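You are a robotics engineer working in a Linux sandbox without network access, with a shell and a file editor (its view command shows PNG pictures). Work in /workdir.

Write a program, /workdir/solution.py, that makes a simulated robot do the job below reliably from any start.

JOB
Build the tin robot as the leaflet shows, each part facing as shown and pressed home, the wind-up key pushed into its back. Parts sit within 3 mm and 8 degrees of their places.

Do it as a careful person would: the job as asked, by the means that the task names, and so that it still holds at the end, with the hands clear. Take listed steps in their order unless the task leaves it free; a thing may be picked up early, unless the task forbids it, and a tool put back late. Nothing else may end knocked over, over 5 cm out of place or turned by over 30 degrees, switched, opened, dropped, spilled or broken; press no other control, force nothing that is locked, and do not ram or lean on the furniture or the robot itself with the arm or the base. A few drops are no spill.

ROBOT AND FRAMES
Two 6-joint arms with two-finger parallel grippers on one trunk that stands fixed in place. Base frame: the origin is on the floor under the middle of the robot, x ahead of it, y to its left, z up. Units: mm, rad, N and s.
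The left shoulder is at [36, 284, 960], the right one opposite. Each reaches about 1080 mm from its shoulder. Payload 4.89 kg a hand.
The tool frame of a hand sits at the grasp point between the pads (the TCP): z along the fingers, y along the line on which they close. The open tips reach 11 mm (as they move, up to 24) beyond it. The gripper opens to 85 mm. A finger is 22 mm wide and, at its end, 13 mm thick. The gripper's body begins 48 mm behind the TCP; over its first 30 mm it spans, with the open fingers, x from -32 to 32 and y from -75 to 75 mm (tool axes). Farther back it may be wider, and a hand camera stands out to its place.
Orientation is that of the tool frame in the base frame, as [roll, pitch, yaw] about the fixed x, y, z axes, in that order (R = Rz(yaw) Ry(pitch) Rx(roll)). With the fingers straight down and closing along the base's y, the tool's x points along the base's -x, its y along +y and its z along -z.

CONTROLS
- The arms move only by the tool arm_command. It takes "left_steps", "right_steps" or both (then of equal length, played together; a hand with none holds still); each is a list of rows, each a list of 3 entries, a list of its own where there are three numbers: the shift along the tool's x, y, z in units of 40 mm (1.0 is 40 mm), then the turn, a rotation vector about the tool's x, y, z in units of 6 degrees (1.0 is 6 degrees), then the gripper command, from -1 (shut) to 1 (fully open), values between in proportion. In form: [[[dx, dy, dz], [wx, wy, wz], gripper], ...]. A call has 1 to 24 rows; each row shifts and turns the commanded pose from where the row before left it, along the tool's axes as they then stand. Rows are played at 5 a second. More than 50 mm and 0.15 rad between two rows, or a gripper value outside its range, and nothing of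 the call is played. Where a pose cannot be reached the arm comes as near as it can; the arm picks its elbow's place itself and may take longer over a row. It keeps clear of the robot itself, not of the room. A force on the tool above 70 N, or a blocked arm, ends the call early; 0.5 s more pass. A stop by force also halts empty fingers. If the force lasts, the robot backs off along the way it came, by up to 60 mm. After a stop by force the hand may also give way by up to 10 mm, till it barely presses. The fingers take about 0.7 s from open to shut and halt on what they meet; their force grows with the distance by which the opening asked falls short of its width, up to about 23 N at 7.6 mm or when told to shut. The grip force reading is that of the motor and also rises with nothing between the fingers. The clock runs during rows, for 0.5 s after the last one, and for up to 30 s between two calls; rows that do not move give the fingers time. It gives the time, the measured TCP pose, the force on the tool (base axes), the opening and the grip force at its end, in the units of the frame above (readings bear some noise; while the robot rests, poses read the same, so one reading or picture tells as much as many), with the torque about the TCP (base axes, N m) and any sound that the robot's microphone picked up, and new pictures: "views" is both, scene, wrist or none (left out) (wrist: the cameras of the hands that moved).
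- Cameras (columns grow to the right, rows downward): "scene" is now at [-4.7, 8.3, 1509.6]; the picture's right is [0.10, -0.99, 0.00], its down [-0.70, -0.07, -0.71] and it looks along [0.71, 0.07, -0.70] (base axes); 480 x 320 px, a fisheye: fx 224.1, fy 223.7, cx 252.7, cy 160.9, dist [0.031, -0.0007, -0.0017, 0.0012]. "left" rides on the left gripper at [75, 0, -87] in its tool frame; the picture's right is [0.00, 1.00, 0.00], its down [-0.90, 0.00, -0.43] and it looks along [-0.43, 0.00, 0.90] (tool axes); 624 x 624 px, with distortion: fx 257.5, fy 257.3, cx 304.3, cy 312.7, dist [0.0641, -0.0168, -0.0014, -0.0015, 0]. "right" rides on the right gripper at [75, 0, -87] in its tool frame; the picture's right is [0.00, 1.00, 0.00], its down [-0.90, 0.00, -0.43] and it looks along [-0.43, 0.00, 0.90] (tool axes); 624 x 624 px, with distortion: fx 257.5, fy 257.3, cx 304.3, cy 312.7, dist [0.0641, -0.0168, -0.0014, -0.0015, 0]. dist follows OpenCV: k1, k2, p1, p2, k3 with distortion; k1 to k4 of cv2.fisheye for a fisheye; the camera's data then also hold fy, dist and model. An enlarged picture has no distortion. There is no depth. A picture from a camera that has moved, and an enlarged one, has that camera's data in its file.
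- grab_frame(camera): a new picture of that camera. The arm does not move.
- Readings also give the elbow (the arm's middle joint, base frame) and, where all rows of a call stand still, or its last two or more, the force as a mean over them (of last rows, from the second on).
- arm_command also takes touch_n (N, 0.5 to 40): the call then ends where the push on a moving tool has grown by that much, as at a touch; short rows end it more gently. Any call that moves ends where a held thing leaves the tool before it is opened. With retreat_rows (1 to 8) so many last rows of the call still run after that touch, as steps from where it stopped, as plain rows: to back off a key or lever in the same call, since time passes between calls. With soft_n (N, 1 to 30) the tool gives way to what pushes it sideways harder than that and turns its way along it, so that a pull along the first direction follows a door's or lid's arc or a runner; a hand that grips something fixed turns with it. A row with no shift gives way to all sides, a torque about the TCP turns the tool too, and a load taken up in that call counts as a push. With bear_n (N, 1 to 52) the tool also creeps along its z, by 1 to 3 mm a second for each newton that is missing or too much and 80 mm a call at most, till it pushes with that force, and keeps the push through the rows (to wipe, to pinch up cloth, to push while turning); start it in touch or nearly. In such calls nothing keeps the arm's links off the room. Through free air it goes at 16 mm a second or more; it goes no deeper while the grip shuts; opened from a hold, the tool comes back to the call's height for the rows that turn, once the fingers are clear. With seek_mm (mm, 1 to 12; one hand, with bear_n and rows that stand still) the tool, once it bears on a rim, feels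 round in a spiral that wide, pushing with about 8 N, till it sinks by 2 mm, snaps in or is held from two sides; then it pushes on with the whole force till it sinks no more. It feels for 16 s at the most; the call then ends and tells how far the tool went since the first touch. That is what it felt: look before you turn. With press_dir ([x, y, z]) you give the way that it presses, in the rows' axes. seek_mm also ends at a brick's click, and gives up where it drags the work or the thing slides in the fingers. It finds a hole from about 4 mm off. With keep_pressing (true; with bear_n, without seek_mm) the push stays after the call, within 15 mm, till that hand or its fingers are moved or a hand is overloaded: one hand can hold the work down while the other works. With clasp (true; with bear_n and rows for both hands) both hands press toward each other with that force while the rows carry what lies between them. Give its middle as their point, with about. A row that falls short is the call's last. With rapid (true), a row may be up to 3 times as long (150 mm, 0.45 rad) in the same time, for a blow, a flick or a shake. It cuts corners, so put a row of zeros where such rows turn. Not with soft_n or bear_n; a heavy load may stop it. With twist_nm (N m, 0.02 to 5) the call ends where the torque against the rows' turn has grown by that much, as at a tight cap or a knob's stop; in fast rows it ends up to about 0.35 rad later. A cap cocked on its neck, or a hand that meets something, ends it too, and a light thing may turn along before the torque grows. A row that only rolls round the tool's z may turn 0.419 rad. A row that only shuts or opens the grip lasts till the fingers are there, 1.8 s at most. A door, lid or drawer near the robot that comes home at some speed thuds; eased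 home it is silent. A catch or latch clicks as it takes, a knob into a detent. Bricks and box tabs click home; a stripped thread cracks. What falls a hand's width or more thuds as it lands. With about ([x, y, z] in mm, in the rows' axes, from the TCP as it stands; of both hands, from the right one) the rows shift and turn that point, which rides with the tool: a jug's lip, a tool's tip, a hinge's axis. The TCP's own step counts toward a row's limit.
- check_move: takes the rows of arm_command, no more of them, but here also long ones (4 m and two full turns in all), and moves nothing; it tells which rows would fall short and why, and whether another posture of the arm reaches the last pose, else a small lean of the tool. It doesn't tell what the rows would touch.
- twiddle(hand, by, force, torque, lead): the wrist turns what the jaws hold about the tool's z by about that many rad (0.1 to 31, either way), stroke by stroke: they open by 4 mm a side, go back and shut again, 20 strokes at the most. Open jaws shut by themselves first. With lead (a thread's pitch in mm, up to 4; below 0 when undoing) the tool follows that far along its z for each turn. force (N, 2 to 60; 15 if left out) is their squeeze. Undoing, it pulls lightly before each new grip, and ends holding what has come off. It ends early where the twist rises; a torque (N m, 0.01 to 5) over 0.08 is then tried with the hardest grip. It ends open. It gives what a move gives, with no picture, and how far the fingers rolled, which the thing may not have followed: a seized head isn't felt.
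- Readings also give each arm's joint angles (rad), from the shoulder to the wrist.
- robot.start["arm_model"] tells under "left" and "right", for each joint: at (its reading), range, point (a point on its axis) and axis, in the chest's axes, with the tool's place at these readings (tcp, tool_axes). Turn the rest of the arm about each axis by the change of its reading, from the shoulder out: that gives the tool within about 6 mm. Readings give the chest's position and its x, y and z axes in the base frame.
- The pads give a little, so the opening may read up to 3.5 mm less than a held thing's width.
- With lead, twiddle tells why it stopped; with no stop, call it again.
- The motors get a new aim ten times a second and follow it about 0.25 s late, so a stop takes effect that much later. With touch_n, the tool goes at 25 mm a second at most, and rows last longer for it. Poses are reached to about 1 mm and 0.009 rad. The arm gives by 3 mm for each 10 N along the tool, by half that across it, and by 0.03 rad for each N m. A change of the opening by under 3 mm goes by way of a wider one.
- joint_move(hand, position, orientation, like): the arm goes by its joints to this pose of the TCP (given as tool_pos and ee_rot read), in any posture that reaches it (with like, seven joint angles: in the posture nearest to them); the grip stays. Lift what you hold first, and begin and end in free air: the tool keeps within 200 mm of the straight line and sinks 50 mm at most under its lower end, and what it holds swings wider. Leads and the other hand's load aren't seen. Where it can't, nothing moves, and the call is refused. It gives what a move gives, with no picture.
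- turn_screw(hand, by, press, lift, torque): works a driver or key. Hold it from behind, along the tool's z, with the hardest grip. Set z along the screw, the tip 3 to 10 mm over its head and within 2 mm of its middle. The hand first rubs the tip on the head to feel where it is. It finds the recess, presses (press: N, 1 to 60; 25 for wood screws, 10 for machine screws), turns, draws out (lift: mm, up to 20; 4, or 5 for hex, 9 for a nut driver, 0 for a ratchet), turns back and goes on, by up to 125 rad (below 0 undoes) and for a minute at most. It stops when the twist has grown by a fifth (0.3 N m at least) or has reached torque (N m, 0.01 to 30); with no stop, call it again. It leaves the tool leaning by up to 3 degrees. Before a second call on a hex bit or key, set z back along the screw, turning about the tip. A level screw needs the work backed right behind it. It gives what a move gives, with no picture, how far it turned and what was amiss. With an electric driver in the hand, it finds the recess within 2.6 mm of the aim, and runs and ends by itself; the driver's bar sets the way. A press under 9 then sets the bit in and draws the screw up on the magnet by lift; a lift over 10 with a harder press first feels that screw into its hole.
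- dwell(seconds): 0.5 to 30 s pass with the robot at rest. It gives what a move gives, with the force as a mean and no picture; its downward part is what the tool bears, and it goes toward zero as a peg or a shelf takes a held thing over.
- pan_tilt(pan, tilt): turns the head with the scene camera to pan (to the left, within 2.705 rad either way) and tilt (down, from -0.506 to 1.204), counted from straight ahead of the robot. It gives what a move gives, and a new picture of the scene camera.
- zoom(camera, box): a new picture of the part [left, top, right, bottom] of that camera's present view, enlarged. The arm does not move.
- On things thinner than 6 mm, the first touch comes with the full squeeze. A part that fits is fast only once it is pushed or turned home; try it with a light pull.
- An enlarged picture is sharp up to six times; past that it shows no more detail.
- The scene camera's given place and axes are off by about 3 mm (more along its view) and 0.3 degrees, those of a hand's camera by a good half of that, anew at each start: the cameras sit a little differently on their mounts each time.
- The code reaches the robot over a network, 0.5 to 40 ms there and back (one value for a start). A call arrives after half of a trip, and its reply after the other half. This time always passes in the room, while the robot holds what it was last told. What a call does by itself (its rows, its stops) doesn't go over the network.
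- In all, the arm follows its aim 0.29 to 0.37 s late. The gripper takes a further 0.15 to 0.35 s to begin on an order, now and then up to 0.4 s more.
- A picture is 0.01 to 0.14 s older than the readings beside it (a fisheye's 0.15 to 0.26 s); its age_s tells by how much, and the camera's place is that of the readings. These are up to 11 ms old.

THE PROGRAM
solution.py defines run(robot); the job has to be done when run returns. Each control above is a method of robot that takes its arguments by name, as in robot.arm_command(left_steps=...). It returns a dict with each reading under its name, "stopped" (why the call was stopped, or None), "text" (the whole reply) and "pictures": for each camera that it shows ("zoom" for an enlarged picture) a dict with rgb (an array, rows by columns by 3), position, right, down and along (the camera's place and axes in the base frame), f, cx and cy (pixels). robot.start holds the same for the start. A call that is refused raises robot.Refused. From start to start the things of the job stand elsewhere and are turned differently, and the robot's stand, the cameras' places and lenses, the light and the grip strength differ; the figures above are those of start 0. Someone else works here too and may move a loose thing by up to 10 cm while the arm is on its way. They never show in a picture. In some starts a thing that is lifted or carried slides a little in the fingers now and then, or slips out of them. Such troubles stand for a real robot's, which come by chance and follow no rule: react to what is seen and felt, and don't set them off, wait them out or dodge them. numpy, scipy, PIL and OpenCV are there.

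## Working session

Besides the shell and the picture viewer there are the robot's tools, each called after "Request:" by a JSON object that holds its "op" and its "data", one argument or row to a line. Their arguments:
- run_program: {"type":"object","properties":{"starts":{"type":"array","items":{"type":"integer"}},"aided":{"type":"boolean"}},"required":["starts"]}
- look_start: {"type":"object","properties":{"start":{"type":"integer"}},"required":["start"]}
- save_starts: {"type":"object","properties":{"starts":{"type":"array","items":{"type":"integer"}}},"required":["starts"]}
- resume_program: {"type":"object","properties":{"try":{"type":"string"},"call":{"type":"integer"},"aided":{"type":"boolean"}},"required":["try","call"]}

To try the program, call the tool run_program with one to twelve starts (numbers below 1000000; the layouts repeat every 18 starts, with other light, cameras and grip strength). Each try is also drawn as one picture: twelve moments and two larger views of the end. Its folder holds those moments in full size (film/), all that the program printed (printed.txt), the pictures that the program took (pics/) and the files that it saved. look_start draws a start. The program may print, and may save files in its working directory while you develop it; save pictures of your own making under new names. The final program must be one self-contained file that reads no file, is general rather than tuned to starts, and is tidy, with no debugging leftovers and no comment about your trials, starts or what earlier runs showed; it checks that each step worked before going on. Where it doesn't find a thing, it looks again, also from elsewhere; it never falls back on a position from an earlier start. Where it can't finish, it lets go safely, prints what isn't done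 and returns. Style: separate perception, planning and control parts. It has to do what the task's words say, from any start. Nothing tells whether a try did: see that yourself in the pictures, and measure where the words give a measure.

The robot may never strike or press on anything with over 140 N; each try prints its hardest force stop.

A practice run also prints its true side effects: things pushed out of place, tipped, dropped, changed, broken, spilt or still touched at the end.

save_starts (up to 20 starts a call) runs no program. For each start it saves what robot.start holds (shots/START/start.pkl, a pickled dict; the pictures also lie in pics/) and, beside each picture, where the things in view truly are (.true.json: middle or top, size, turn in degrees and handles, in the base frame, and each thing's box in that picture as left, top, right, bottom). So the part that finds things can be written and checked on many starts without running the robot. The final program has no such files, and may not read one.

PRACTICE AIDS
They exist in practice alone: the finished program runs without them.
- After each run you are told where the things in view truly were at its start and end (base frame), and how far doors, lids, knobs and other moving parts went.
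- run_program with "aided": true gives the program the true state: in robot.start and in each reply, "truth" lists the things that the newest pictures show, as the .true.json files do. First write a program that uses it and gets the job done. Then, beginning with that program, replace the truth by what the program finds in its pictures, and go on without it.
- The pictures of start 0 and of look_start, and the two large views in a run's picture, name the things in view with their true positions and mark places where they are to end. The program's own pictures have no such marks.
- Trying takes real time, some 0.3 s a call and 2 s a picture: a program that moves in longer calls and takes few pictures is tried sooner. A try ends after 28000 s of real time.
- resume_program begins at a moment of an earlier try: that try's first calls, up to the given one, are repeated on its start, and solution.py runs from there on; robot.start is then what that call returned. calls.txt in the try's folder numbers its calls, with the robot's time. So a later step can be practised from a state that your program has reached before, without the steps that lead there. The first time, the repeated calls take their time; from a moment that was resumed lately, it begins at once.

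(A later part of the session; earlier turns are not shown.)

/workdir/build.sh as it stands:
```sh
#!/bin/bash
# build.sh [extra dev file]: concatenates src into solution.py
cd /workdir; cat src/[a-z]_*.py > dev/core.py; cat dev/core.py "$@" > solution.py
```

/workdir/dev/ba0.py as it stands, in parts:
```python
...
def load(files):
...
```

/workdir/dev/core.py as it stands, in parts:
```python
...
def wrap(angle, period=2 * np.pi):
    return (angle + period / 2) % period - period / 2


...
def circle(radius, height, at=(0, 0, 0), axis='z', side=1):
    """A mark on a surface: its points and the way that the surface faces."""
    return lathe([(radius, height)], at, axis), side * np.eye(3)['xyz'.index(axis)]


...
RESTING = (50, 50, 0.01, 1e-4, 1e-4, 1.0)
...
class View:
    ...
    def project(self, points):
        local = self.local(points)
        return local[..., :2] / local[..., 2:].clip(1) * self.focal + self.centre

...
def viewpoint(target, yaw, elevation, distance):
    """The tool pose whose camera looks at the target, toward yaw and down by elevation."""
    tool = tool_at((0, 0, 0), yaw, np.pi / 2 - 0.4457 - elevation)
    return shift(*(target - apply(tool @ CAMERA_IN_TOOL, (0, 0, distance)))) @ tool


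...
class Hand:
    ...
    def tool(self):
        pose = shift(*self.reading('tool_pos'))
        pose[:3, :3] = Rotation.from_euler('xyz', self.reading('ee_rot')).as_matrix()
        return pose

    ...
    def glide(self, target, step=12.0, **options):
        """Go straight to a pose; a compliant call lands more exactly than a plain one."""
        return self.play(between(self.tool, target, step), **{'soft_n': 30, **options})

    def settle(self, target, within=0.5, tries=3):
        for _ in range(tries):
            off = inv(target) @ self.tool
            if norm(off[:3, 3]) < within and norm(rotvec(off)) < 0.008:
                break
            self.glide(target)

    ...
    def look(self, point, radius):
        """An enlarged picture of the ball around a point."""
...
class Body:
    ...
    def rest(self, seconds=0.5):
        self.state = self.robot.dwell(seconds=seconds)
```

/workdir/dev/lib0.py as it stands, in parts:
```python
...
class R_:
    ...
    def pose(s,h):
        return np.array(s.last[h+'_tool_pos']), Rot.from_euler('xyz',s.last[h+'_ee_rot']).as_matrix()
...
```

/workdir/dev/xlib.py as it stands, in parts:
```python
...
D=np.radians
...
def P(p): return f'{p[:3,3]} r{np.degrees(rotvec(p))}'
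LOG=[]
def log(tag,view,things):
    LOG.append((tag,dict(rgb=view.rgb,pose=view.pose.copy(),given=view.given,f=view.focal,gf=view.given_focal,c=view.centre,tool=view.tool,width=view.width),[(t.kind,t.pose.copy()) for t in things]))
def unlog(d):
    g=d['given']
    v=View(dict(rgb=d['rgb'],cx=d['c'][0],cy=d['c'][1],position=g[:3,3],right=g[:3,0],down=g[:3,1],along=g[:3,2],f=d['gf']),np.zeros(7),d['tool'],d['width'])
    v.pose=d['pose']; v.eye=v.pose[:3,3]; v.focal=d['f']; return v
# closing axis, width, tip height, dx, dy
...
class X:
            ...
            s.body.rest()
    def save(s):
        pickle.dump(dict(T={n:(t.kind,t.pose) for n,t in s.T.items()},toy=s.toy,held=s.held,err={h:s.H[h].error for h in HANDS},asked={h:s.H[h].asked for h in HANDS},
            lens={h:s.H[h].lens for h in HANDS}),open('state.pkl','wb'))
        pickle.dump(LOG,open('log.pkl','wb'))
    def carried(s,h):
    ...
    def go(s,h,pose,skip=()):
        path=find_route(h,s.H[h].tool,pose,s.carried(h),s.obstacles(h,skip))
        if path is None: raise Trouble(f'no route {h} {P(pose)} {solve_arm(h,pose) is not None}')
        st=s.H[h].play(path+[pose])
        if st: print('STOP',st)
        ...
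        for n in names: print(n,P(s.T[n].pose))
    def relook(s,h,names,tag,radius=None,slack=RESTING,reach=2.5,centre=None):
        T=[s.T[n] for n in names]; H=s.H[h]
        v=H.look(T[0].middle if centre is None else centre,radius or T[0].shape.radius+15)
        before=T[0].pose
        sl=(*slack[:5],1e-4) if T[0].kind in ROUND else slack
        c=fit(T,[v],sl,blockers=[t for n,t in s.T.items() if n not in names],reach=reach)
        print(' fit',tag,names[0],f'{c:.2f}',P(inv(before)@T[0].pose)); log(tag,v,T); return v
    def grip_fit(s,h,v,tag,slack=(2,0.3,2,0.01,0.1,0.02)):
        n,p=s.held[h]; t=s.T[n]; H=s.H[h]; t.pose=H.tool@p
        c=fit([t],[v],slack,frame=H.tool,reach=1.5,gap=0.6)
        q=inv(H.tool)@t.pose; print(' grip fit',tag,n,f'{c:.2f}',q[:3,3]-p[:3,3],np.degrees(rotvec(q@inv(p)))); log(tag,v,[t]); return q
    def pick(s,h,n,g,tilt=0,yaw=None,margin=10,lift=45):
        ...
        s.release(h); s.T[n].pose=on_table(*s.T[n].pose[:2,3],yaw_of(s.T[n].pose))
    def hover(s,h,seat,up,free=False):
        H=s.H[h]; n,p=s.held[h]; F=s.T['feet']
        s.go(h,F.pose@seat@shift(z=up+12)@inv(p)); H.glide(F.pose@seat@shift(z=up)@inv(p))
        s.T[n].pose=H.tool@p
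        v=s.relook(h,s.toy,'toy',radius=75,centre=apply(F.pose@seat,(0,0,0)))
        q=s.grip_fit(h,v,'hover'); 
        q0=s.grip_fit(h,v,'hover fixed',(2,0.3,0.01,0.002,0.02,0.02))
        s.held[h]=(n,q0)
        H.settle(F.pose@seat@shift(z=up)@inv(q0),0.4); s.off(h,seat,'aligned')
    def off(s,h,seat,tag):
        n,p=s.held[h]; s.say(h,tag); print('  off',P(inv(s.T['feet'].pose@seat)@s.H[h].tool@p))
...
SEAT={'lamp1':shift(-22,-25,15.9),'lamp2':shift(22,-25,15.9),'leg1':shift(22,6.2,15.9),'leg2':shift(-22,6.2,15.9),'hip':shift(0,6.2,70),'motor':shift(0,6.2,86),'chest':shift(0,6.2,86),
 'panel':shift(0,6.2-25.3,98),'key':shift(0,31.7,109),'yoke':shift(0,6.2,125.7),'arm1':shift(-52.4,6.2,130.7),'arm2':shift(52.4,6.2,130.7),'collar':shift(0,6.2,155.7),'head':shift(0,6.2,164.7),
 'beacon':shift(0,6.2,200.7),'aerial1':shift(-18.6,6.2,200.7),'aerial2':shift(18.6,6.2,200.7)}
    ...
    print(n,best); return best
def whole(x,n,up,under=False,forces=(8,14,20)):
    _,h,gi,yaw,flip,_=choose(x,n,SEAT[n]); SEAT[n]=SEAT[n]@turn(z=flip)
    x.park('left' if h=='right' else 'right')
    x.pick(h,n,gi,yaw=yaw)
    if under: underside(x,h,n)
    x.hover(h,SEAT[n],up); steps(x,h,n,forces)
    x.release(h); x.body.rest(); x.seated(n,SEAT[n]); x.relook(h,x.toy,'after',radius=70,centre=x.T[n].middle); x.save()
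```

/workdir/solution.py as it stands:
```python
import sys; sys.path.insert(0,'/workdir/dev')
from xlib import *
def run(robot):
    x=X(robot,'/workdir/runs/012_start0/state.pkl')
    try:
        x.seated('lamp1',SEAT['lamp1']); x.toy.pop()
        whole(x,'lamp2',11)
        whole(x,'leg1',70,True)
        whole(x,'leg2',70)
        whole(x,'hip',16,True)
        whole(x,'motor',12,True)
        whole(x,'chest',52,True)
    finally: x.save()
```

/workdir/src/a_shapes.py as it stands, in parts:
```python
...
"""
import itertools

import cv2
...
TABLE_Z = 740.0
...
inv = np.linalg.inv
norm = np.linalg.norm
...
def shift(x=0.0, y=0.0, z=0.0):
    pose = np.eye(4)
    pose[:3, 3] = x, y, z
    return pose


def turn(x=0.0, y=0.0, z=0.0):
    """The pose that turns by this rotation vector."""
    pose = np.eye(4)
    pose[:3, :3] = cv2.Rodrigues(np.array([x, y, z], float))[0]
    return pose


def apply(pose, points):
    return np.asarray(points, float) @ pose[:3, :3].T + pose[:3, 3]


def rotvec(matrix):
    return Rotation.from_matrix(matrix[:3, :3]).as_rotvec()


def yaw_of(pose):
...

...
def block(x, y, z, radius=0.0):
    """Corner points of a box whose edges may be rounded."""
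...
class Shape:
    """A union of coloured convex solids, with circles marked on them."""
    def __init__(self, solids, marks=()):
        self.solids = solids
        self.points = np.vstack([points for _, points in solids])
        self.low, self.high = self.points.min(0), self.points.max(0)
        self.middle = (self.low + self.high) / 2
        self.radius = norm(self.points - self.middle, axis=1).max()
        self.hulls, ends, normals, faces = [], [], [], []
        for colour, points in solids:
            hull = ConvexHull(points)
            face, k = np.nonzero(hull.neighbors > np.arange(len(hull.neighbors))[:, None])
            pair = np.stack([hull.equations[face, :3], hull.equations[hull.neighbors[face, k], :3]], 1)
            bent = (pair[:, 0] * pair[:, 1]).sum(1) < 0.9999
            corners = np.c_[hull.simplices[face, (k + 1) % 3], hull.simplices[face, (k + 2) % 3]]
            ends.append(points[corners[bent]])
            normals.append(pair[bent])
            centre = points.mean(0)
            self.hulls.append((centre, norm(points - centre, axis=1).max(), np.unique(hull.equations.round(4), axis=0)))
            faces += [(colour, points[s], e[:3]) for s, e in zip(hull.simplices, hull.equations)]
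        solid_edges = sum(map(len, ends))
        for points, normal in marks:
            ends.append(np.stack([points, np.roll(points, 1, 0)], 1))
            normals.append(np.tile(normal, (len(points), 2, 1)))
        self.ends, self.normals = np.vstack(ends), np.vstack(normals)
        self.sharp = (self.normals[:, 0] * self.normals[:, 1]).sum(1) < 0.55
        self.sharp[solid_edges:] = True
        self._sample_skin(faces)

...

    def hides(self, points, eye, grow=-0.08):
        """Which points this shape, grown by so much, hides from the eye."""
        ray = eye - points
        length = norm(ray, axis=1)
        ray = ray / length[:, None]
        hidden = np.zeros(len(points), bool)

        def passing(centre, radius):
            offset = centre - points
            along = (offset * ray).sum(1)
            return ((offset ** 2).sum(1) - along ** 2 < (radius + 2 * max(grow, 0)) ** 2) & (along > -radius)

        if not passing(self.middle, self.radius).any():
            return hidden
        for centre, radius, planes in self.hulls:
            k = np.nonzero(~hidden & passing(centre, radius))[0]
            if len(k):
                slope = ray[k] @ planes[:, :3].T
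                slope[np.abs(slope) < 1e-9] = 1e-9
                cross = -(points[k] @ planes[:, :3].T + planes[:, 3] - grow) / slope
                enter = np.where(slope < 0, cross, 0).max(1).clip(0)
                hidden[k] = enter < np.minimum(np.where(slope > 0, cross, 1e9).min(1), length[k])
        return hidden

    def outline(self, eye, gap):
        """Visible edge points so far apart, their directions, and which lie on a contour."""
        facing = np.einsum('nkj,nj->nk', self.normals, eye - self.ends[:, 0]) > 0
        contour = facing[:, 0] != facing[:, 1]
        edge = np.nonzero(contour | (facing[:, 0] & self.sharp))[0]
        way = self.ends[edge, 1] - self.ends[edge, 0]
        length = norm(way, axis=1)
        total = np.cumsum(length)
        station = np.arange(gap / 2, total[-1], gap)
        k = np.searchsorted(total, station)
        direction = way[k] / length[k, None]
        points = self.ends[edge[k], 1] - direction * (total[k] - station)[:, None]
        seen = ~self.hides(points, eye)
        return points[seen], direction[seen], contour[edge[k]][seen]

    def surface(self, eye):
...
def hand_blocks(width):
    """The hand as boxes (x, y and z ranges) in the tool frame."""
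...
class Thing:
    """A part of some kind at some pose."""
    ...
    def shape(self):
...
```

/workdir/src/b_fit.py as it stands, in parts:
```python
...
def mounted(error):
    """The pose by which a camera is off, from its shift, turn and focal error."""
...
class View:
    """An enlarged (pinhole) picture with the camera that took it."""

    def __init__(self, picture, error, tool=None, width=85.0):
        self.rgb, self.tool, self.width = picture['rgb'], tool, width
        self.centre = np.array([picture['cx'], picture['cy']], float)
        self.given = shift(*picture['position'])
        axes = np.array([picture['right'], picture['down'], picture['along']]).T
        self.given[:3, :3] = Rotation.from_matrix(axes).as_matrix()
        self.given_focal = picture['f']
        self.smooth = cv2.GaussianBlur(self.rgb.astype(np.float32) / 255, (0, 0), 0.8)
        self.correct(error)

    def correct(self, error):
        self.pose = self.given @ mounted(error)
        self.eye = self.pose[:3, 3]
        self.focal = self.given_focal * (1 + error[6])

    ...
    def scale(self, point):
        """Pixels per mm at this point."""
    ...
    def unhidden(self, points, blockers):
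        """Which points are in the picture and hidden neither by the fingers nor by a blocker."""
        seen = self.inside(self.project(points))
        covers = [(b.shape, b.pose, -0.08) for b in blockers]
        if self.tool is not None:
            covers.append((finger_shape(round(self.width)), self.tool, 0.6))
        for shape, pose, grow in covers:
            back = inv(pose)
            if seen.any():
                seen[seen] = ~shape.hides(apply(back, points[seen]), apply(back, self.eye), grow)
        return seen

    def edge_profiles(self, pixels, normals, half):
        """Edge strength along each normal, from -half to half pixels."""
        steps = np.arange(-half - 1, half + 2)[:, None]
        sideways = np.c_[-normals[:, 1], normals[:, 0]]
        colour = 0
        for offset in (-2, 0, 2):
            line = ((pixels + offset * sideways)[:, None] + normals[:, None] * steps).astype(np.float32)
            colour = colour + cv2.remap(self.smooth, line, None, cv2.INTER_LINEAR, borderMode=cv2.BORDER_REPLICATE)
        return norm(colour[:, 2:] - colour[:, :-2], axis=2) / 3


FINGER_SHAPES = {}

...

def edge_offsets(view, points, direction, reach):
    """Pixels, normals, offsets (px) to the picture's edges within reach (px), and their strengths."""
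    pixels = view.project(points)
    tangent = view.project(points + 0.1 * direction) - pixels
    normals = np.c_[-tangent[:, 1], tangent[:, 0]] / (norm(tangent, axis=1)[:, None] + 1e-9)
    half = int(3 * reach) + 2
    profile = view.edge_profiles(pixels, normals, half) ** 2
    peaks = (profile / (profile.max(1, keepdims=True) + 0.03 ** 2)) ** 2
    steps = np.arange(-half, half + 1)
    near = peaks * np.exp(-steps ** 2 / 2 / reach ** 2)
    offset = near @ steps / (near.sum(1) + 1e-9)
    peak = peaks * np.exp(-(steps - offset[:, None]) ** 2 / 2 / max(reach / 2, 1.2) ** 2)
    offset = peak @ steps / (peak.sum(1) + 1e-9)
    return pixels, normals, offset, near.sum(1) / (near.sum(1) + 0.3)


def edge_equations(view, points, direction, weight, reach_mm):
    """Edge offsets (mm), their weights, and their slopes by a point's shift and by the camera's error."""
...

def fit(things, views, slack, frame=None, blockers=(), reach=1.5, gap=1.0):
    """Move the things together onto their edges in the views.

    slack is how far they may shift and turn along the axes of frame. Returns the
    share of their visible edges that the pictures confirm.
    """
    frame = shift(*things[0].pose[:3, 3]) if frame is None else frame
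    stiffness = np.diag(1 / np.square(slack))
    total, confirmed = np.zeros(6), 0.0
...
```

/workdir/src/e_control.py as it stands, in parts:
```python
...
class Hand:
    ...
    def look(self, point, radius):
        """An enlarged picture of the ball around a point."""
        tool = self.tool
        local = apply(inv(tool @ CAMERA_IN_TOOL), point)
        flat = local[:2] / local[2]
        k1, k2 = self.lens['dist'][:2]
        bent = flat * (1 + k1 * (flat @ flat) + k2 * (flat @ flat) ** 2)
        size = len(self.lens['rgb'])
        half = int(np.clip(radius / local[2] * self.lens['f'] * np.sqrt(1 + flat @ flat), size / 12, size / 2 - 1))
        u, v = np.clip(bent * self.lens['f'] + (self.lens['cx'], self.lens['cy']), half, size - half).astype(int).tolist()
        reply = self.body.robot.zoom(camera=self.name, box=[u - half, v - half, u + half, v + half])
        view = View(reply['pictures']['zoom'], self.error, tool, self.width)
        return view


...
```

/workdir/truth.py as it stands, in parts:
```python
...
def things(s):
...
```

View /tmp/ov.png

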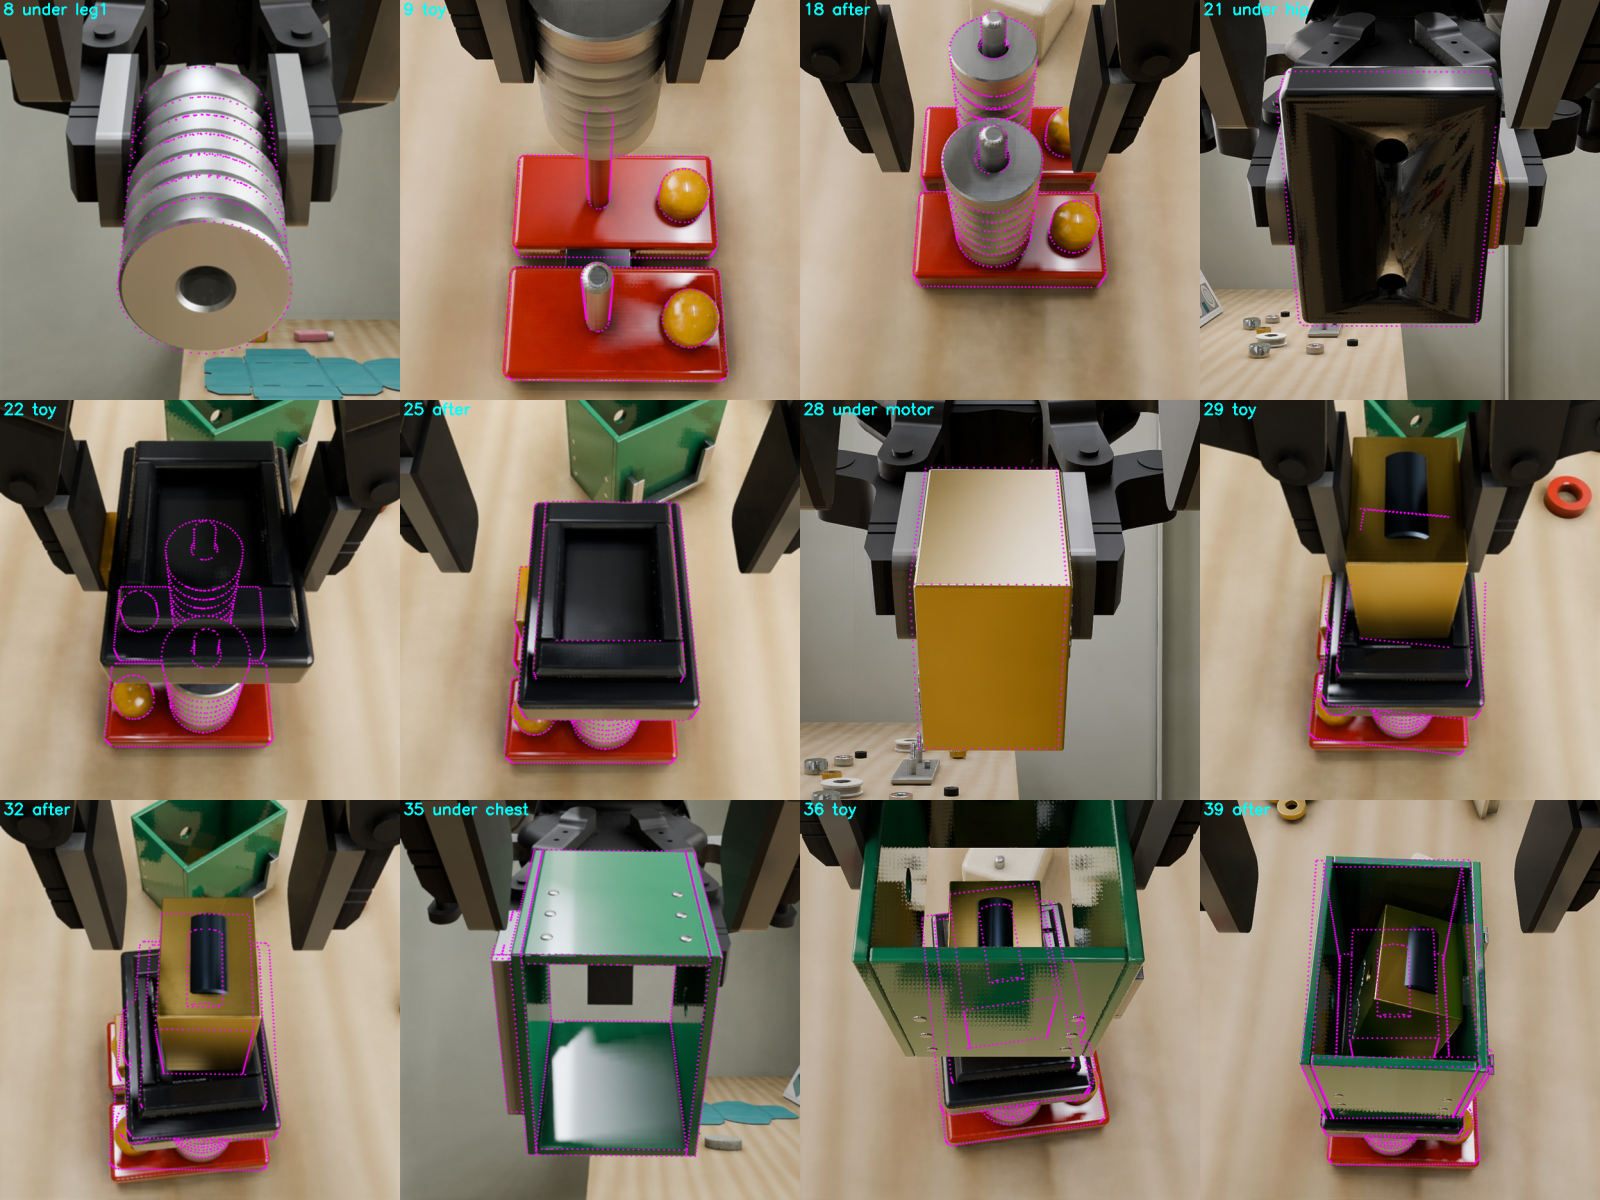

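```bash
cd /workdir && python3 - <<'E'
s=open('src/a_shapes.py').read()
s=s.replace("""        self.hulls, ends, normals, faces = [], [], [], []
""","""        self.hulls, ends, normals, faces, colours = [], [], [], [], []
""")
s=s.replace("""            centre = points.mean(0)
            self.hulls.append((centre, norm(points - centre, axis=1).max(), np.unique(hull.equations.round(4), axis=0)))
""","""            colours += [colour] * bent.sum()
            centre = points.mean(0)
            planes = np.unique(hull.equations.round(4), axis=0)
            self.hulls.append((colour, centre, norm(points - centre, axis=1).max(), planes))
""")
s=s.replace("""        solid_edges = sum(map(len, ends))
""","")
s=s.replace("""        self.sharp[solid_edges:] = True
""","""        self.sharp[len(colours):] = True
        self.edge_colour = np.array(colours + ['mark'] * (len(self.ends) - len(colours)))
""")
s=s.replace('''    def hides(self, points, eye, grow=-0.08):
        """Which points this shape, grown by so much, hides from the eye."""''','''    def hides(self, points, eye, grow=-0.08, colours=None):
        """Which points this shape, grown by so much, hides from the eye; with colours, by a solid of their own."""''')
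s=s.replace("""        for centre, radius, planes in self.hulls:
            k = np.nonzero(~hidden & passing(centre, radius))[0]
""","""        for colour, centre, radius, planes in self.hulls:
            k = np.nonzero(~hidden & passing(centre, radius) & (colours is None or colours == colour))[0]
""")
s=s.replace('''"""Visible edge points so far apart, their directions, and which lie on a contour."""''','''"""Visible edge points so far apart, their directions, and how plain each edge should be."""''')
s=s.replace("""        return points[seen], direction[seen], contour[edge[k]][seen]
""","""        points, edge = points[seen], edge[k][seen]
        backed = self.hides(points, 2 * points - eye, colours=self.edge_colour[edge])
        weight = np.where(contour[edge] & ~backed, 1.0, np.where(self.sharp[edge], 0.35, 0.0))
        return points[weight > 0], direction[seen][weight > 0], weight[weight > 0]
""")
open('src/a_shapes.py','w').write(s)

s=open('src/b_fit.py').read()
s=s.replace("""    def __init__(self, picture, error, tool=None, width=85.0):
        self.rgb, self.tool, self.width = picture['rgb'], tool, width
""","""    def __init__(self, picture, camera, error, hands=()):
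        self.rgb, self.camera, self.hands = picture['rgb'], camera, hands
""")
s=s.replace("""    def correct(self, error):
""","""    def correct(self, error):
        self.error = error
""")
s=s.replace("""        if self.tool is not None:
            covers.append((finger_shape(round(self.width)), self.tool, 0.6))
""","""        covers += [(finger_shape(round(width), name == self.camera), tool, 0.8) for name, tool, width in self.hands]
""")
a=s.index("FINGER_SHAPES = {}"); b=s.index("def edge_offsets")
s=s[:a]+'''@functools.lru_cache(maxsize=None)
def finger_shape(width, own):
    """A hand as it hides things from its own camera or from another one."""
    blocks = hand_blocks(width)
    if own:
        blocks[:4] = [((-20, 20), (-24, 24), (-100, -48))]
    return Shape([('black', block(*b)) for b in blocks])


def visible_edges(things, view, blockers, gap):
    """Edge points of the things in the base frame, their directions and their weights."""
    found = []
    for thing in things:
        points, direction, weight = thing.shape.outline(apply(inv(thing.pose), view.eye), gap)
        points = apply(thing.pose, points)
        seen = view.unhidden(points, [t for t in {*things, *blockers} if t is not thing])
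        weight = weight * np.where(points[:, 2] < TABLE_Z + 1, 0.3, 1.0)
        found.append((points[seen], direction[seen] @ thing.pose[:3, :3].T, weight[seen]))
    return [np.concatenate(column) for column in zip(*found)]


'''+s[b:]
a=s.index("def fit(things")
s=s[:a]+'''class Group:
    """Things that a fit moves as one, by about slack (shifts, then turns) along the axes of frame.

    After the fit, share is the part of their visible edges that the pictures confirm.
    """

    def __init__(self, things, slack, frame=None):
        self.things, self.slack = things, slack
        self.frame = shift(*things[0].pose[:3, 3]) if frame is None else frame
        self.share = self.length = 0.0


def fit(groups, views, blockers=(), camera_slack=(1e-6,) * 7, reach=1.5, gap=1.0):
    """Move the groups, and correct the views' cameras, till the shapes lie on the pictures' edges."""
    cameras = sorted({view.camera for view in views})
    blockers = {*blockers, *(thing for group in groups for thing in group.things)}
    stiffness = 1 / np.square(np.concatenate([g.slack for g in groups] + [camera_slack] * len(cameras)))
    own = np.arange(6 * len(groups)).reshape(-1, 6)
    lens = dict(zip(cameras, own.size + np.arange(7 * len(cameras)).reshape(-1, 7)))
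    total = np.zeros(len(stiffness))
    for stage in (r for r in (4.0, 2.5, 1.5, 0.9, 0.5, 0.25) if r <= reach):
        edges = [(k, view, *visible_edges(g.things, view, blockers, gap)) for k, g in enumerate(groups) for view in views]
        moved = [np.eye(4)] * len(groups)
        for _ in range(3):
            matrix, pull, tally = np.diag(stiffness), -stiffness * total, np.zeros((len(groups), 2))
            for k, view, points, direction, weight in edges:
                if len(points) > 5:
                    points, frame = apply(moved[k], points), groups[k].frame
                    offset, used, slope, by_camera = edge_equations(view, points, direction, weight, stage)
                    rows = np.c_[slope @ frame[:3, :3], np.cross(points - frame[:3, 3], slope) @ frame[:3, :3], by_camera]
                    index, weighted = np.r_[own[k], lens[view.camera]], rows.T * used * gap / (0.5 + stage) ** 2
                    matrix[np.ix_(index, index)] += weighted @ rows
                    pull[index] += weighted @ offset
                    tally[k] += used.sum() * gap, weight.sum() * gap
            step = np.linalg.solve(matrix, pull)
            total += step
            moved = [g.frame @ mounted(step[k]) @ inv(g.frame) @ m for g, k, m in zip(groups, own, moved)]
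            for view in views:
                view.correct(view.error + step[lens[view.camera]])
        for group, move, (matched, length) in zip(groups, moved, tally):
            group.share, group.length = matched / max(length, 8.0), length
            for thing in group.things:
                thing.pose = move @ thing.pose
'''
open('src/b_fit.py','w').write(s)
s=open('src/a_shapes.py').read().replace("import itertools\n","import functools\nimport itertools\n")
open('src/a_shapes.py','w').write(s)
s=open('src/e_control.py').read()
s=s.replace("""        view = View(reply['pictures']['zoom'], self.error, tool, self.width)
        return view
""","""        hands = [(hand.name, hand.tool, hand.width) for hand in self.body.hands.values()]
        return View(reply['pictures']['zoom'], self.name, self.error, hands)
""")
open('src/e_control.py','w').write(s)

s=open('dev/xlib.py').read()
s=s.replace("tool=view.tool,width=view.width)","hands=view.hands,camera=view.camera,error=view.error)")
s=s.replace("""f=d['gf']),np.zeros(7),d['tool'],d['width'])
    v.pose=d['pose']; v.eye=v.pose[:3,3]; v.focal=d['f']; return v""","""f=d['gf']),d.get('camera','own'),d.get('error',np.zeros(7)),d['hands'] if 'hands' in d else [('own',d['tool'],d['width'])])
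    if 'error' not in d:
        e=inv(g)@d['pose']; v.correct(np.r_[e[:3,3],rotvec(e),d['f']/d['gf']-1])
    return v""")
open('dev/xlib.py','w').write(s)
E
cp solution.py /tmp/keep.py; ./build.sh; cp /tmp/keep.py solution.py
cat > /tmp/t.py <<'E'
import sys; sys.path.insert(0,'/workdir/dev')
from xlib import *
L=pickle.load(open('/workdir/runs/013_start0/log.pkl','rb'))
rng=np.random.default_rng(0)
F0=L[25][2][0][1]
for i in (2,9,15,18,22,25,29):
    v=unlog(L[i][1]); T0=L[i][2]
    held=[Thing(*L[i+2][2][0])] if L[i][0]=='toy' else []
    base=T0[0][1] if i<29 else F0
    out=[]
    for k in range(6):
        d=base@shift(*rng.uniform(-2,2,2))@turn(z=rng.uniform(-.03,.03))@inv(T0[0][1])
        T=[Thing(a,d@p) for a,p in T0]; g=Group(T,(3,3,.01,1e-4,1e-4,.05)); t=time.time()
        fit([g],[v],held,reach=2.5); e=inv(base)@T[0].pose
        out.append(f'({e[0,3]:.1f} {e[1,3]:.1f} {np.degrees(yaw_of(e)):.1f} {g.share:.2f})')
    print(i,*out,round(time.time()-t,2),g.length)
E
python3 /tmp/t.py
```

```text
2 (0.0 0.0 -0.0 0.53) (-0.0 0.0 0.0 0.53) (0.0 0.0 -0.0 0.53) (0.0 0.0 -0.0 0.54) (-0.0 -0.0 0.0 0.53) (-0.0 0.0 -0.0 0.54) 0.19 396.0
9 (-0.0 0.0 -0.0 0.53) (-0.0 0.0 0.0 0.53) (-0.0 0.0 0.0 0.53) (0.0 0.0 0.0 0.53) (0.0 0.0 -0.0 0.53) (0.0 0.0 -0.0 0.53) 0.3 861.0
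15 (-0.0 0.0 0.0 0.54) (-0.0 0.0 0.0 0.54) (0.0 0.0 0.0 0.54) (0.0 0.0 0.0 0.53) (-0.0 0.0 0.0 0.54) (-0.0 0.0 0.0 0.54) 0.34 535.0
18 (0.1 -0.0 0.0 0.43) (0.1 -0.0 0.0 0.43) (0.1 -0.0 0.0 0.43) (0.1 -0.0 0.1 0.43) (0.1 -0.0 0.0 0.43) (0.1 -0.0 0.1 0.43) 0.47 876.5999999999999
22 (-1.2 -0.8 1.2 0.30) (-1.0 -0.9 1.6 0.33) (-0.0 -0.1 0.2 0.52) (-0.8 -0.9 1.6 0.34) (-1.1 -0.9 1.5 0.32) (-0.0 -0.1 0.3 0.52) 0.29 351.79999999999995
25 (-0.0 -0.0 0.0 0.54) (-0.0 -0.0 0.0 0.54) (-0.0 -0.0 0.0 0.54) (-0.0 -0.0 0.0 0.54) (-0.0 -0.0 0.0 0.54) (-0.0 -0.0 0.0 0.54) 0.44 622.85
29 (-2.9 3.0 -5.3 0.30) (-2.9 3.0 -5.4 0.30) (-2.7 2.8 -5.0 0.30) (-2.9 3.0 -5.4 0.30) (-2.8 2.9 -5.1 0.30) (-2.7 2.8 -5.1 0.30) 0.44 477.0
```

```bash
cd /workdir && cat > /tmp/t.py <<'E'
import sys; sys.path.insert(0,'/workdir/dev')
from xlib import *
L=pickle.load(open('/workdir/runs/013_start0/log.pkl','rb'))
I=[]
for i,j in((29,25),(22,25)):
    v=unlog(L[i][1]); T=[Thing(*t) for t in L[j][2][:len(L[i][2])]]; held=[Thing(*L[i+2][2][0])]
    im=np.ascontiguousarray(v.rgb[:,:,::-1]).copy(); im=cv2.resize(im,None,fx=1.4,fy=1.4)
    pts,_,w=visible_edges(T,v,held,1.5)
    for p,ww in zip((v.project(pts)+.5)*1.4-.5,w): cv2.circle(im,(int(p[0]*16),int(p[1]*16)),20,(255,0,255) if ww>.5 else (255,255,0),-1,cv2.LINE_AA,4)
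    I.append(im[::-1,::-1])
cv2.imwrite('/tmp/ov.png',np.hstack(I))
E
python3 /tmp/t.py
```

```text
(no output)
```

View /tmp/ov.png

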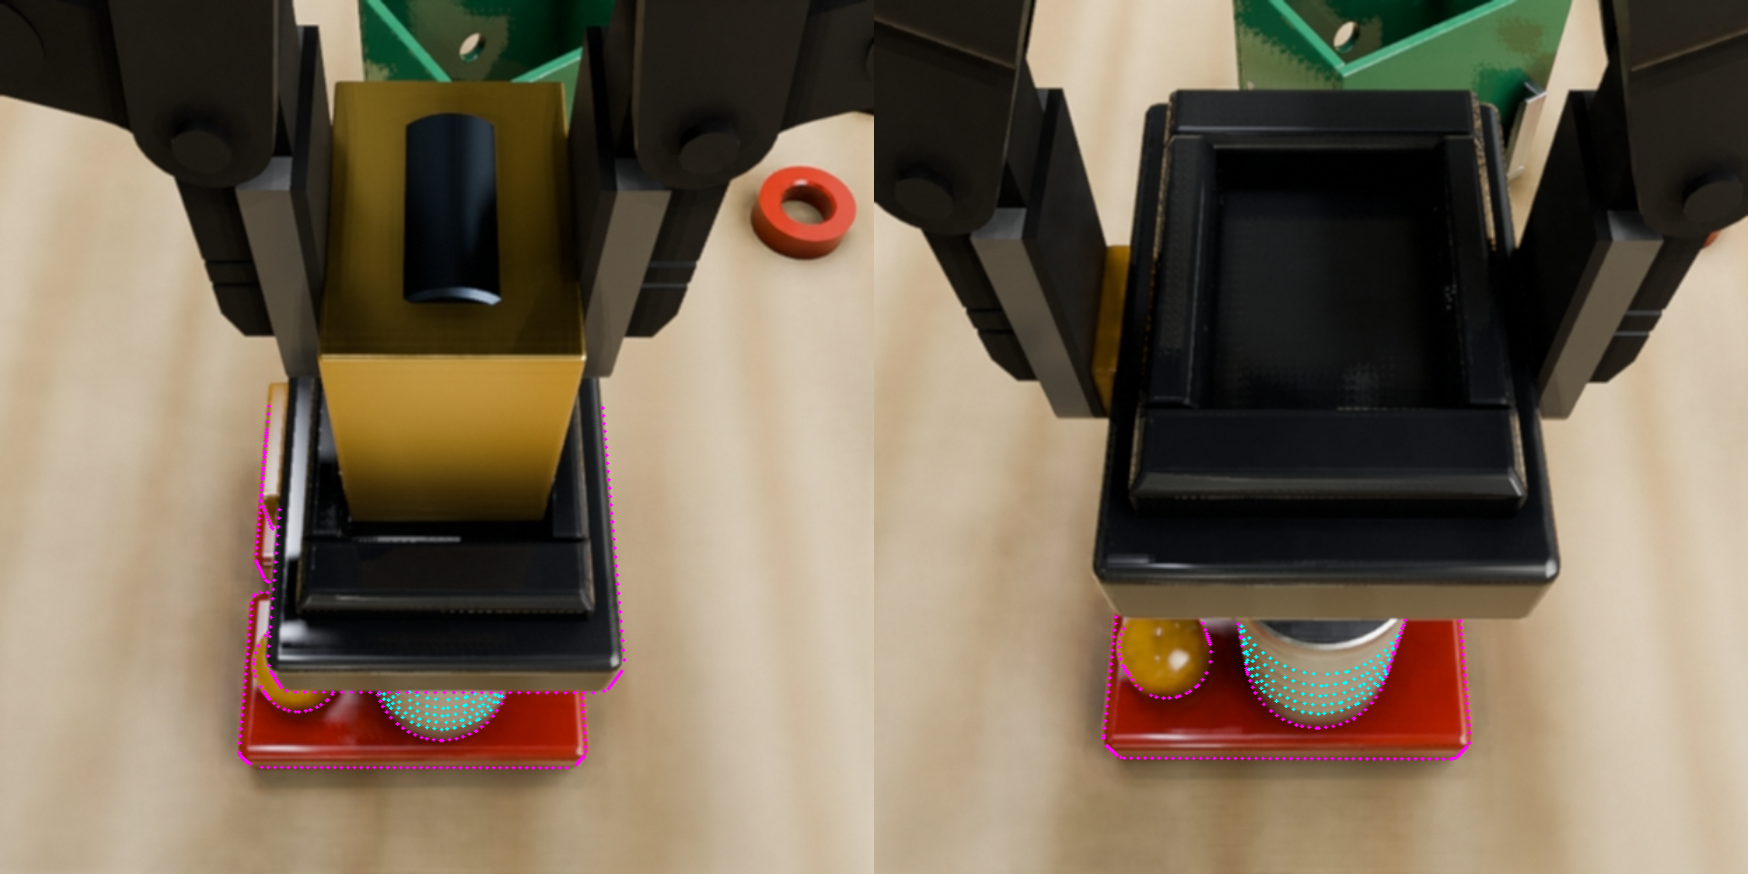

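```bash
cd /workdir && python3 - <<'E'
s=open('src/b_fit.py').read()
s=s.replace('''    def edge_profiles(self''','''    @functools.cached_property
    def edge_distance(self):
        """For each of 8 orientations, how far (px) each pixel lies from an edge of about that orientation."""
        slopes = np.stack([cv2.Sobel(self.smooth, cv2.CV_32F, *axis) for axis in ((1, 0), (0, 1))])
        size = np.hypot(*slopes)
        across, down = np.take_along_axis(slopes, size.argmax(2)[None, ..., None], 3)[..., 0]
        faint = 1000 * max(3.2 * np.median(size.max(2)), 0.07)
        edges = cv2.Canny((1000 * across).astype(np.int16), (1000 * down).astype(np.int16), faint, 1.6 * faint, L2gradient=True)
        angle = np.arctan2(down, across)
        alike = [(edges > 0) & (np.abs(wrap(angle - k * np.pi / 8, np.pi)) < 0.4) for k in range(8)]
        return np.stack([cv2.distanceTransform((~mask).astype(np.uint8), cv2.DIST_L2, 3) for mask in alike])

    def normals(self, points, direction):
        """The pixels of edge points, and the edges' normals in the picture."""
        pixels = self.project(points)
        tangent = self.project(points + 0.1 * direction) - pixels
        return pixels, np.c_[-tangent[:, 1], tangent[:, 0]] / (norm(tangent, axis=1)[:, None] + 1e-9)

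    def edge_match(self, pixels, normals, tolerance):
        """From 0 to 1: how near these pixels lie to edges with these normals."""
        way = np.round(np.arctan2(normals[:, 1], normals[:, 0]) * 8 / np.pi).astype(int) % 8
        u, v = np.moveaxis((pixels + 0.5).clip(0, len(self.rgb) - 1).astype(int), -1, 0)
        return 1 / (1 + (self.edge_distance[way, v, u] / max(tolerance, 1.0)) ** 4)

    def edge_profiles(self''')
s=s.replace('''    pixels = view.project(points)
    tangent = view.project(points + 0.1 * direction) - pixels
    normals = np.c_[-tangent[:, 1], tangent[:, 0]] / (norm(tangent, axis=1)[:, None] + 1e-9)
    half =''','''    pixels, normals = view.normals(points, direction)
    half =''')
s=s.replace('''def fit(groups,''','''def seek(group, views, blockers=(), count=1500):
    """Move a group to the best match within 2.5 times its slack, by ever finer random trials."""
    blockers, frame, slack = {*blockers, *group.things}, group.frame, np.array(group.slack)
    gap = 1.5 if len(group.things) == 1 else 3.0
    edges = [(view, *visible_edges(group.things, view, blockers, gap)) for view in views]
    edges = [(view, points, view.normals(points, way)[1], weight) for view, points, way, weight in edges if len(points) > 5]
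    if not edges:
        return
    lever = np.sqrt(np.mean([norm(e[1] - frame[:3, 3], axis=1).mean() ** 2 for e in edges])) + 5
    random = np.random.default_rng(0)
    trials = np.vstack([np.zeros(6), random.normal(size=(2 * count, 6)).clip(-2.5, 2.5) * slack])
    for tolerance in (1.6, 0.9, 0.5, 0.35):
        turns = frame[:3, :3] @ Rotation.from_rotvec(trials[:, 3:]).as_matrix() @ frame[:3, :3].T
        origins = apply(frame, trials[:, :3])[:, None]
        score = sum(view.edge_match(view.project((points - frame[:3, 3]) @ turns.transpose(0, 2, 1) + origins),
                                    normals, tolerance * view.scale(points.mean(0))) @ weight
                    for view, points, normals, weight in edges) / sum(e[3].sum() for e in edges)
        best = trials[np.argsort(0.004 * np.square(trials / slack).sum(1) - score)[:count // 30]]
        spread = np.minimum(slack / 2, np.repeat((0.6 * tolerance, 0.6 * tolerance / lever), 3))
        trials = np.vstack([best, np.repeat(best, 29, 0) + random.normal(size=(29 * len(best), 6)) * spread])
    for thing in group.things:
        thing.pose = frame @ mounted(best[0]) @ inv(frame) @ thing.pose


def fit(groups,''')
open('src/b_fit.py','w').write(s)
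E
cp solution.py /tmp/keep.py; ./build.sh; cp /tmp/keep.py solution.py
cat > /tmp/t.py <<'E'
import sys; sys.path.insert(0,'/workdir/dev')
from xlib import *
L=pickle.load(open('/workdir/runs/013_start0/log.pkl','rb'))
rng=np.random.default_rng(0)
F0=L[25][2][0][1]
for i in (2,9,15,18,22,25,29):
    v=unlog(L[i][1]); T0=L[i][2]
    held=[Thing(*L[i+2][2][0])] if L[i][0]=='toy' else []
    base=T0[0][1] if i<29 else F0
    out=[]
    for k in range(6):
        d=base@shift(*rng.uniform(-3,3,2))@turn(z=rng.uniform(-.05,.05))@inv(T0[0][1])
        T=[Thing(a,d@p) for a,p in T0]; g=Group(T,(2,2,.01,1e-4,1e-4,.04)); t=time.time()
        seek(g,[v],held); fit([g],[v],held,reach=0.5); e=inv(base)@T[0].pose
        out.append(f'({e[0,3]:.1f} {e[1,3]:.1f} {np.degrees(yaw_of(e)):.1f} {g.share:.2f})')
    print(i,*out,round(time.time()-t,2),g.length)
v=unlog(L[29][1]); v2=unlog(L[13][1])
cv2.imwrite('/tmp/ov.png',np.hstack([np.where((u.edge_distance.min(0)==0)[...,None],255,u.rgb[...,::-1]//2) for u in (v,v2)])[::-1,::-1].astype(np.uint8))
E
python3 /tmp/t.py
```

```text
2 (0.0 0.3 -0.1 0.57) (0.0 0.3 -0.1 0.58) (0.0 0.3 -0.1 0.58) (0.0 0.3 -0.1 0.57) (-0.0 0.3 -0.1 0.58) (0.0 0.3 -0.1 0.58) 0.22 395.0
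9 (0.0 -0.0 0.0 0.53) (-0.0 0.0 0.0 0.53) (-0.0 0.0 0.0 0.53) (-0.0 0.0 0.0 0.53) (-0.0 0.0 0.0 0.53) (-0.0 0.0 0.0 0.53) 0.38 861.0
15 (0.0 0.0 0.0 0.53) (0.0 0.0 0.0 0.53) (0.0 0.0 0.0 0.53) (0.0 0.0 0.0 0.53) (0.0 0.0 0.0 0.53) (0.0 0.0 0.0 0.53) 0.3 534.0
18 (0.1 -0.0 0.0 0.43) (0.1 -0.0 0.0 0.43) (0.1 -0.0 0.0 0.43) (0.1 -0.0 0.1 0.43) (0.1 -0.0 0.0 0.43) (0.1 -0.0 0.0 0.43) 0.52 875.5999999999999
22 (0.0 -0.1 0.3 0.52) (0.0 -0.1 0.3 0.52) (0.0 -0.1 0.3 0.52) (0.0 -0.1 0.3 0.51) (0.0 -0.1 0.3 0.52) (0.0 -0.1 0.3 0.52) 0.29 353.79999999999995
25 (-0.0 -0.0 0.0 0.54) (-0.0 -0.0 0.0 0.54) (-0.0 -0.0 0.0 0.54) (-0.0 -0.0 0.0 0.54) (-0.0 -0.1 0.0 0.54) (-0.0 -0.0 0.0 0.54) 0.36 622.85
29 (-0.3 -0.1 -0.1 0.49) (-0.3 -0.1 -0.1 0.48) (-0.3 -0.2 -0.1 0.49) (-0.3 -0.1 -0.1 0.49) (-0.3 -0.1 -0.1 0.49) (-0.3 -0.1 -0.1 0.48) 0.31 484.25
```

View /tmp/ov.png

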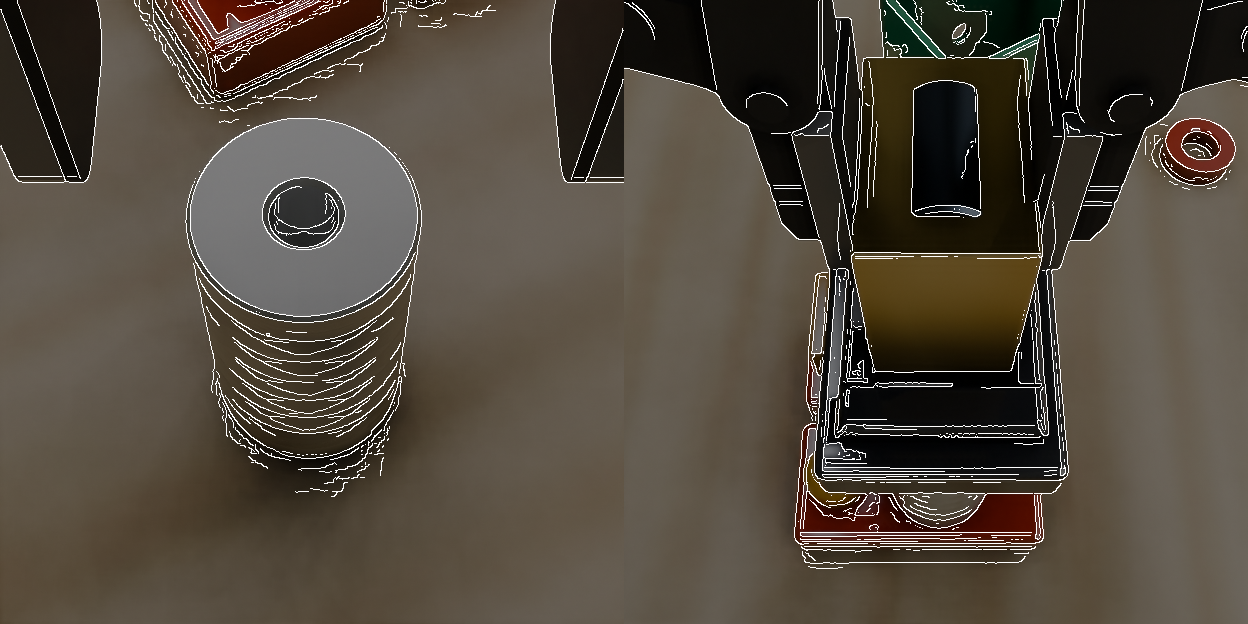

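```bash
cd /workdir && awk '$2>305 && $2<316' runs/013_start0/calls.txt; python3 - <<'E'
import sys; sys.path.insert(0,'/workdir/dev')
from xlib import *
d=pickle.load(open('runs/012_start0/state.pkl','rb')); L=pickle.load(open('runs/013_start0/log.pkl','rb'))
d['toy']=['feet','lamp1','lamp2','leg1','leg2','hip']
F=L[25][2][0][1]; d['T']['feet']=('feet',F)
for n in d['toy'][1:]: d['T'][n]=(n.rstrip('12'),F@SEAT[n])
d['asked']={'left':44,'right':71}
pickle.dump(d,open('dev/after_hip.pkl','wb'))
s=open('dev/xlib.py').read()
s=s.replace("""        c=fit(T,[v],sl,blockers=[t for n,t in s.T.items() if n not in names],reach=reach)
""","""        g=Group(T,sl); bl=list(s.T.values()); seek(g,[v],bl); fit([g],[v],bl,reach=0.5); c=g.share
""").replace("slack=RESTING,reach=2.5","slack=(2,2,.01,1e-4,1e-4,.04),reach=2.5")
s=s.replace("slack=(2,0.3,2,0.01,0.1,0.02)","slack=(1,0.7,0.5,0.01,0.03,0.02)")
s=s.replace("""        c=fit([t],[v],slack,frame=H.tool,reach=1.5,gap=0.6)
""","""        g=Group([t],slack,H.tool); seek(g,[v]); fit([g],[v],reach=0.5,gap=0.6); c=g.share
""")
a=s.index("    def hover("); b=s.index("    def off(")
s=s[:a]+'''    def station(s,o,point,az=45,el=20,dist=290):
        sg=1 if o=='left' else -1
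        s.go(o,viewpoint(point,-sg*D(az),D(el),dist)); s.body.rest()
    def both(s,h,seat,tag,own=True,update=True):
        H=s.H[h]; n,p=s.held[h]; F=s.T['feet']; t=s.T[n]; o='left' if h=='right' else 'right'
        t.pose=H.tool@p; c=(apply(F.pose@seat,(0,0,0))+t.middle)/2; r=max(60,norm(t.middle-c)+t.shape.radius+10)
        V=[s.H[k].look(c,r) for k in ((h,o) if own else (o,))]
        toy=Group([s.T[m] for m in s.toy],(2,2,.2,2e-3,2e-3,.04)); part=Group([t],(1.5,0.7,2,0.01,0.05,0.02),H.tool); F0=F.pose; bl=list(s.T.values())
        seek(toy,V,bl); seek(part,V,bl); fit([toy,part],V,bl,(.3,.3,.3,.002,.002,.002,1e-4),reach=0.9)
        q=inv(H.tool)@t.pose
        print(f' both {tag} toy {toy.share:.2f}',P(inv(F0)@F.pose),f'part {part.share:.2f}',q[:3,3]-p[:3,3],np.degrees(rotvec(q@inv(p))))
        for v in V: log(tag+' '+n,v,toy.things+[t])
        if update: s.held[h]=(n,q)
    def hover(s,h,seat,up,az=45):
        H=s.H[h]; n,p=s.held[h]; F=s.T['feet']; o='left' if h=='right' else 'right'
        s.go(h,F.pose@seat@shift(z=up+12)@inv(p)); H.glide(F.pose@seat@shift(z=up)@inv(p))
        s.station(o,apply(F.pose@seat,(0,0,up)),az)
        s.both(h,seat,'hover')
        H.settle(F.pose@seat@shift(z=up)@inv(s.held[h][1]),0.4); s.off(h,seat,'aligned')
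    def verify(s,h,n):
        o='left' if h=='right' else 'right'; t=s.T[n]; V=[s.H[k].look(t.middle,max(60,t.shape.radius+15)) for k in (h,o)]
        toy=Group([s.T[m] for m in s.toy if m!=n],(2,2,.2,2e-3,2e-3,.04)); part=Group([t],(1,1,3,0.03,0.03,0.04)); bl=list(s.T.values())
        seek(toy,V,bl); seek(part,V,bl); fit([toy,part],V,bl,(.3,.3,.3,.002,.002,.002,1e-4),reach=0.9)
        print(f' verify toy {toy.share:.2f} part {part.share:.2f}',P(inv(s.T['feet'].pose@SEAT[n])@t.pose))
        for v in V: log('verify '+n,v,toy.things+[t])
        t.pose=s.T['feet'].pose@SEAT[n]
'''+s[b:]
s=s.replace("""x.relook(h,x.toy,'after',radius=70,centre=x.T[n].middle); x.save()""","""x.verify(h,n); x.save(n)""")
s=s.replace("def save(s):","def save(s,name='state'):").replace("open('state.pkl','wb')","open(name+'.pkl','wb')").replace("        pickle.dump(LOG,","        print('saved',name,s.body.state['time']); pickle.dump(LOG,")
s=s.replace("forces=(8,14,20)","forces=(6,11)")
open('dev/xlib.py','w').write(s)
E
cat > solution.py <<'E'
import sys; sys.path.insert(0,'/workdir/dev')
from xlib import *
def run(robot):
    x=X(robot,'/workdir/dev/after_hip.pkl')
    try:
        whole(x,'motor',12)
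        whole(x,'chest',14)
    finally: x.save()
E
sed -i "s/s.go(h,F.pose@seat@shift(z=up+12)@inv(p)); H.glide/s.go(h,F.pose@seat@shift(z=up+(42 if n=='chest' else 12))@inv(p)); H.glide/" dev/xlib.py
```

```text
195 306.2 s arm_command
196 308.3 s arm_command
197 309.8 s arm_command
198 310.8 s dwell
199 310.8 s zoom
200 312.5 s arm_command
201 315.0 s arm_command
```

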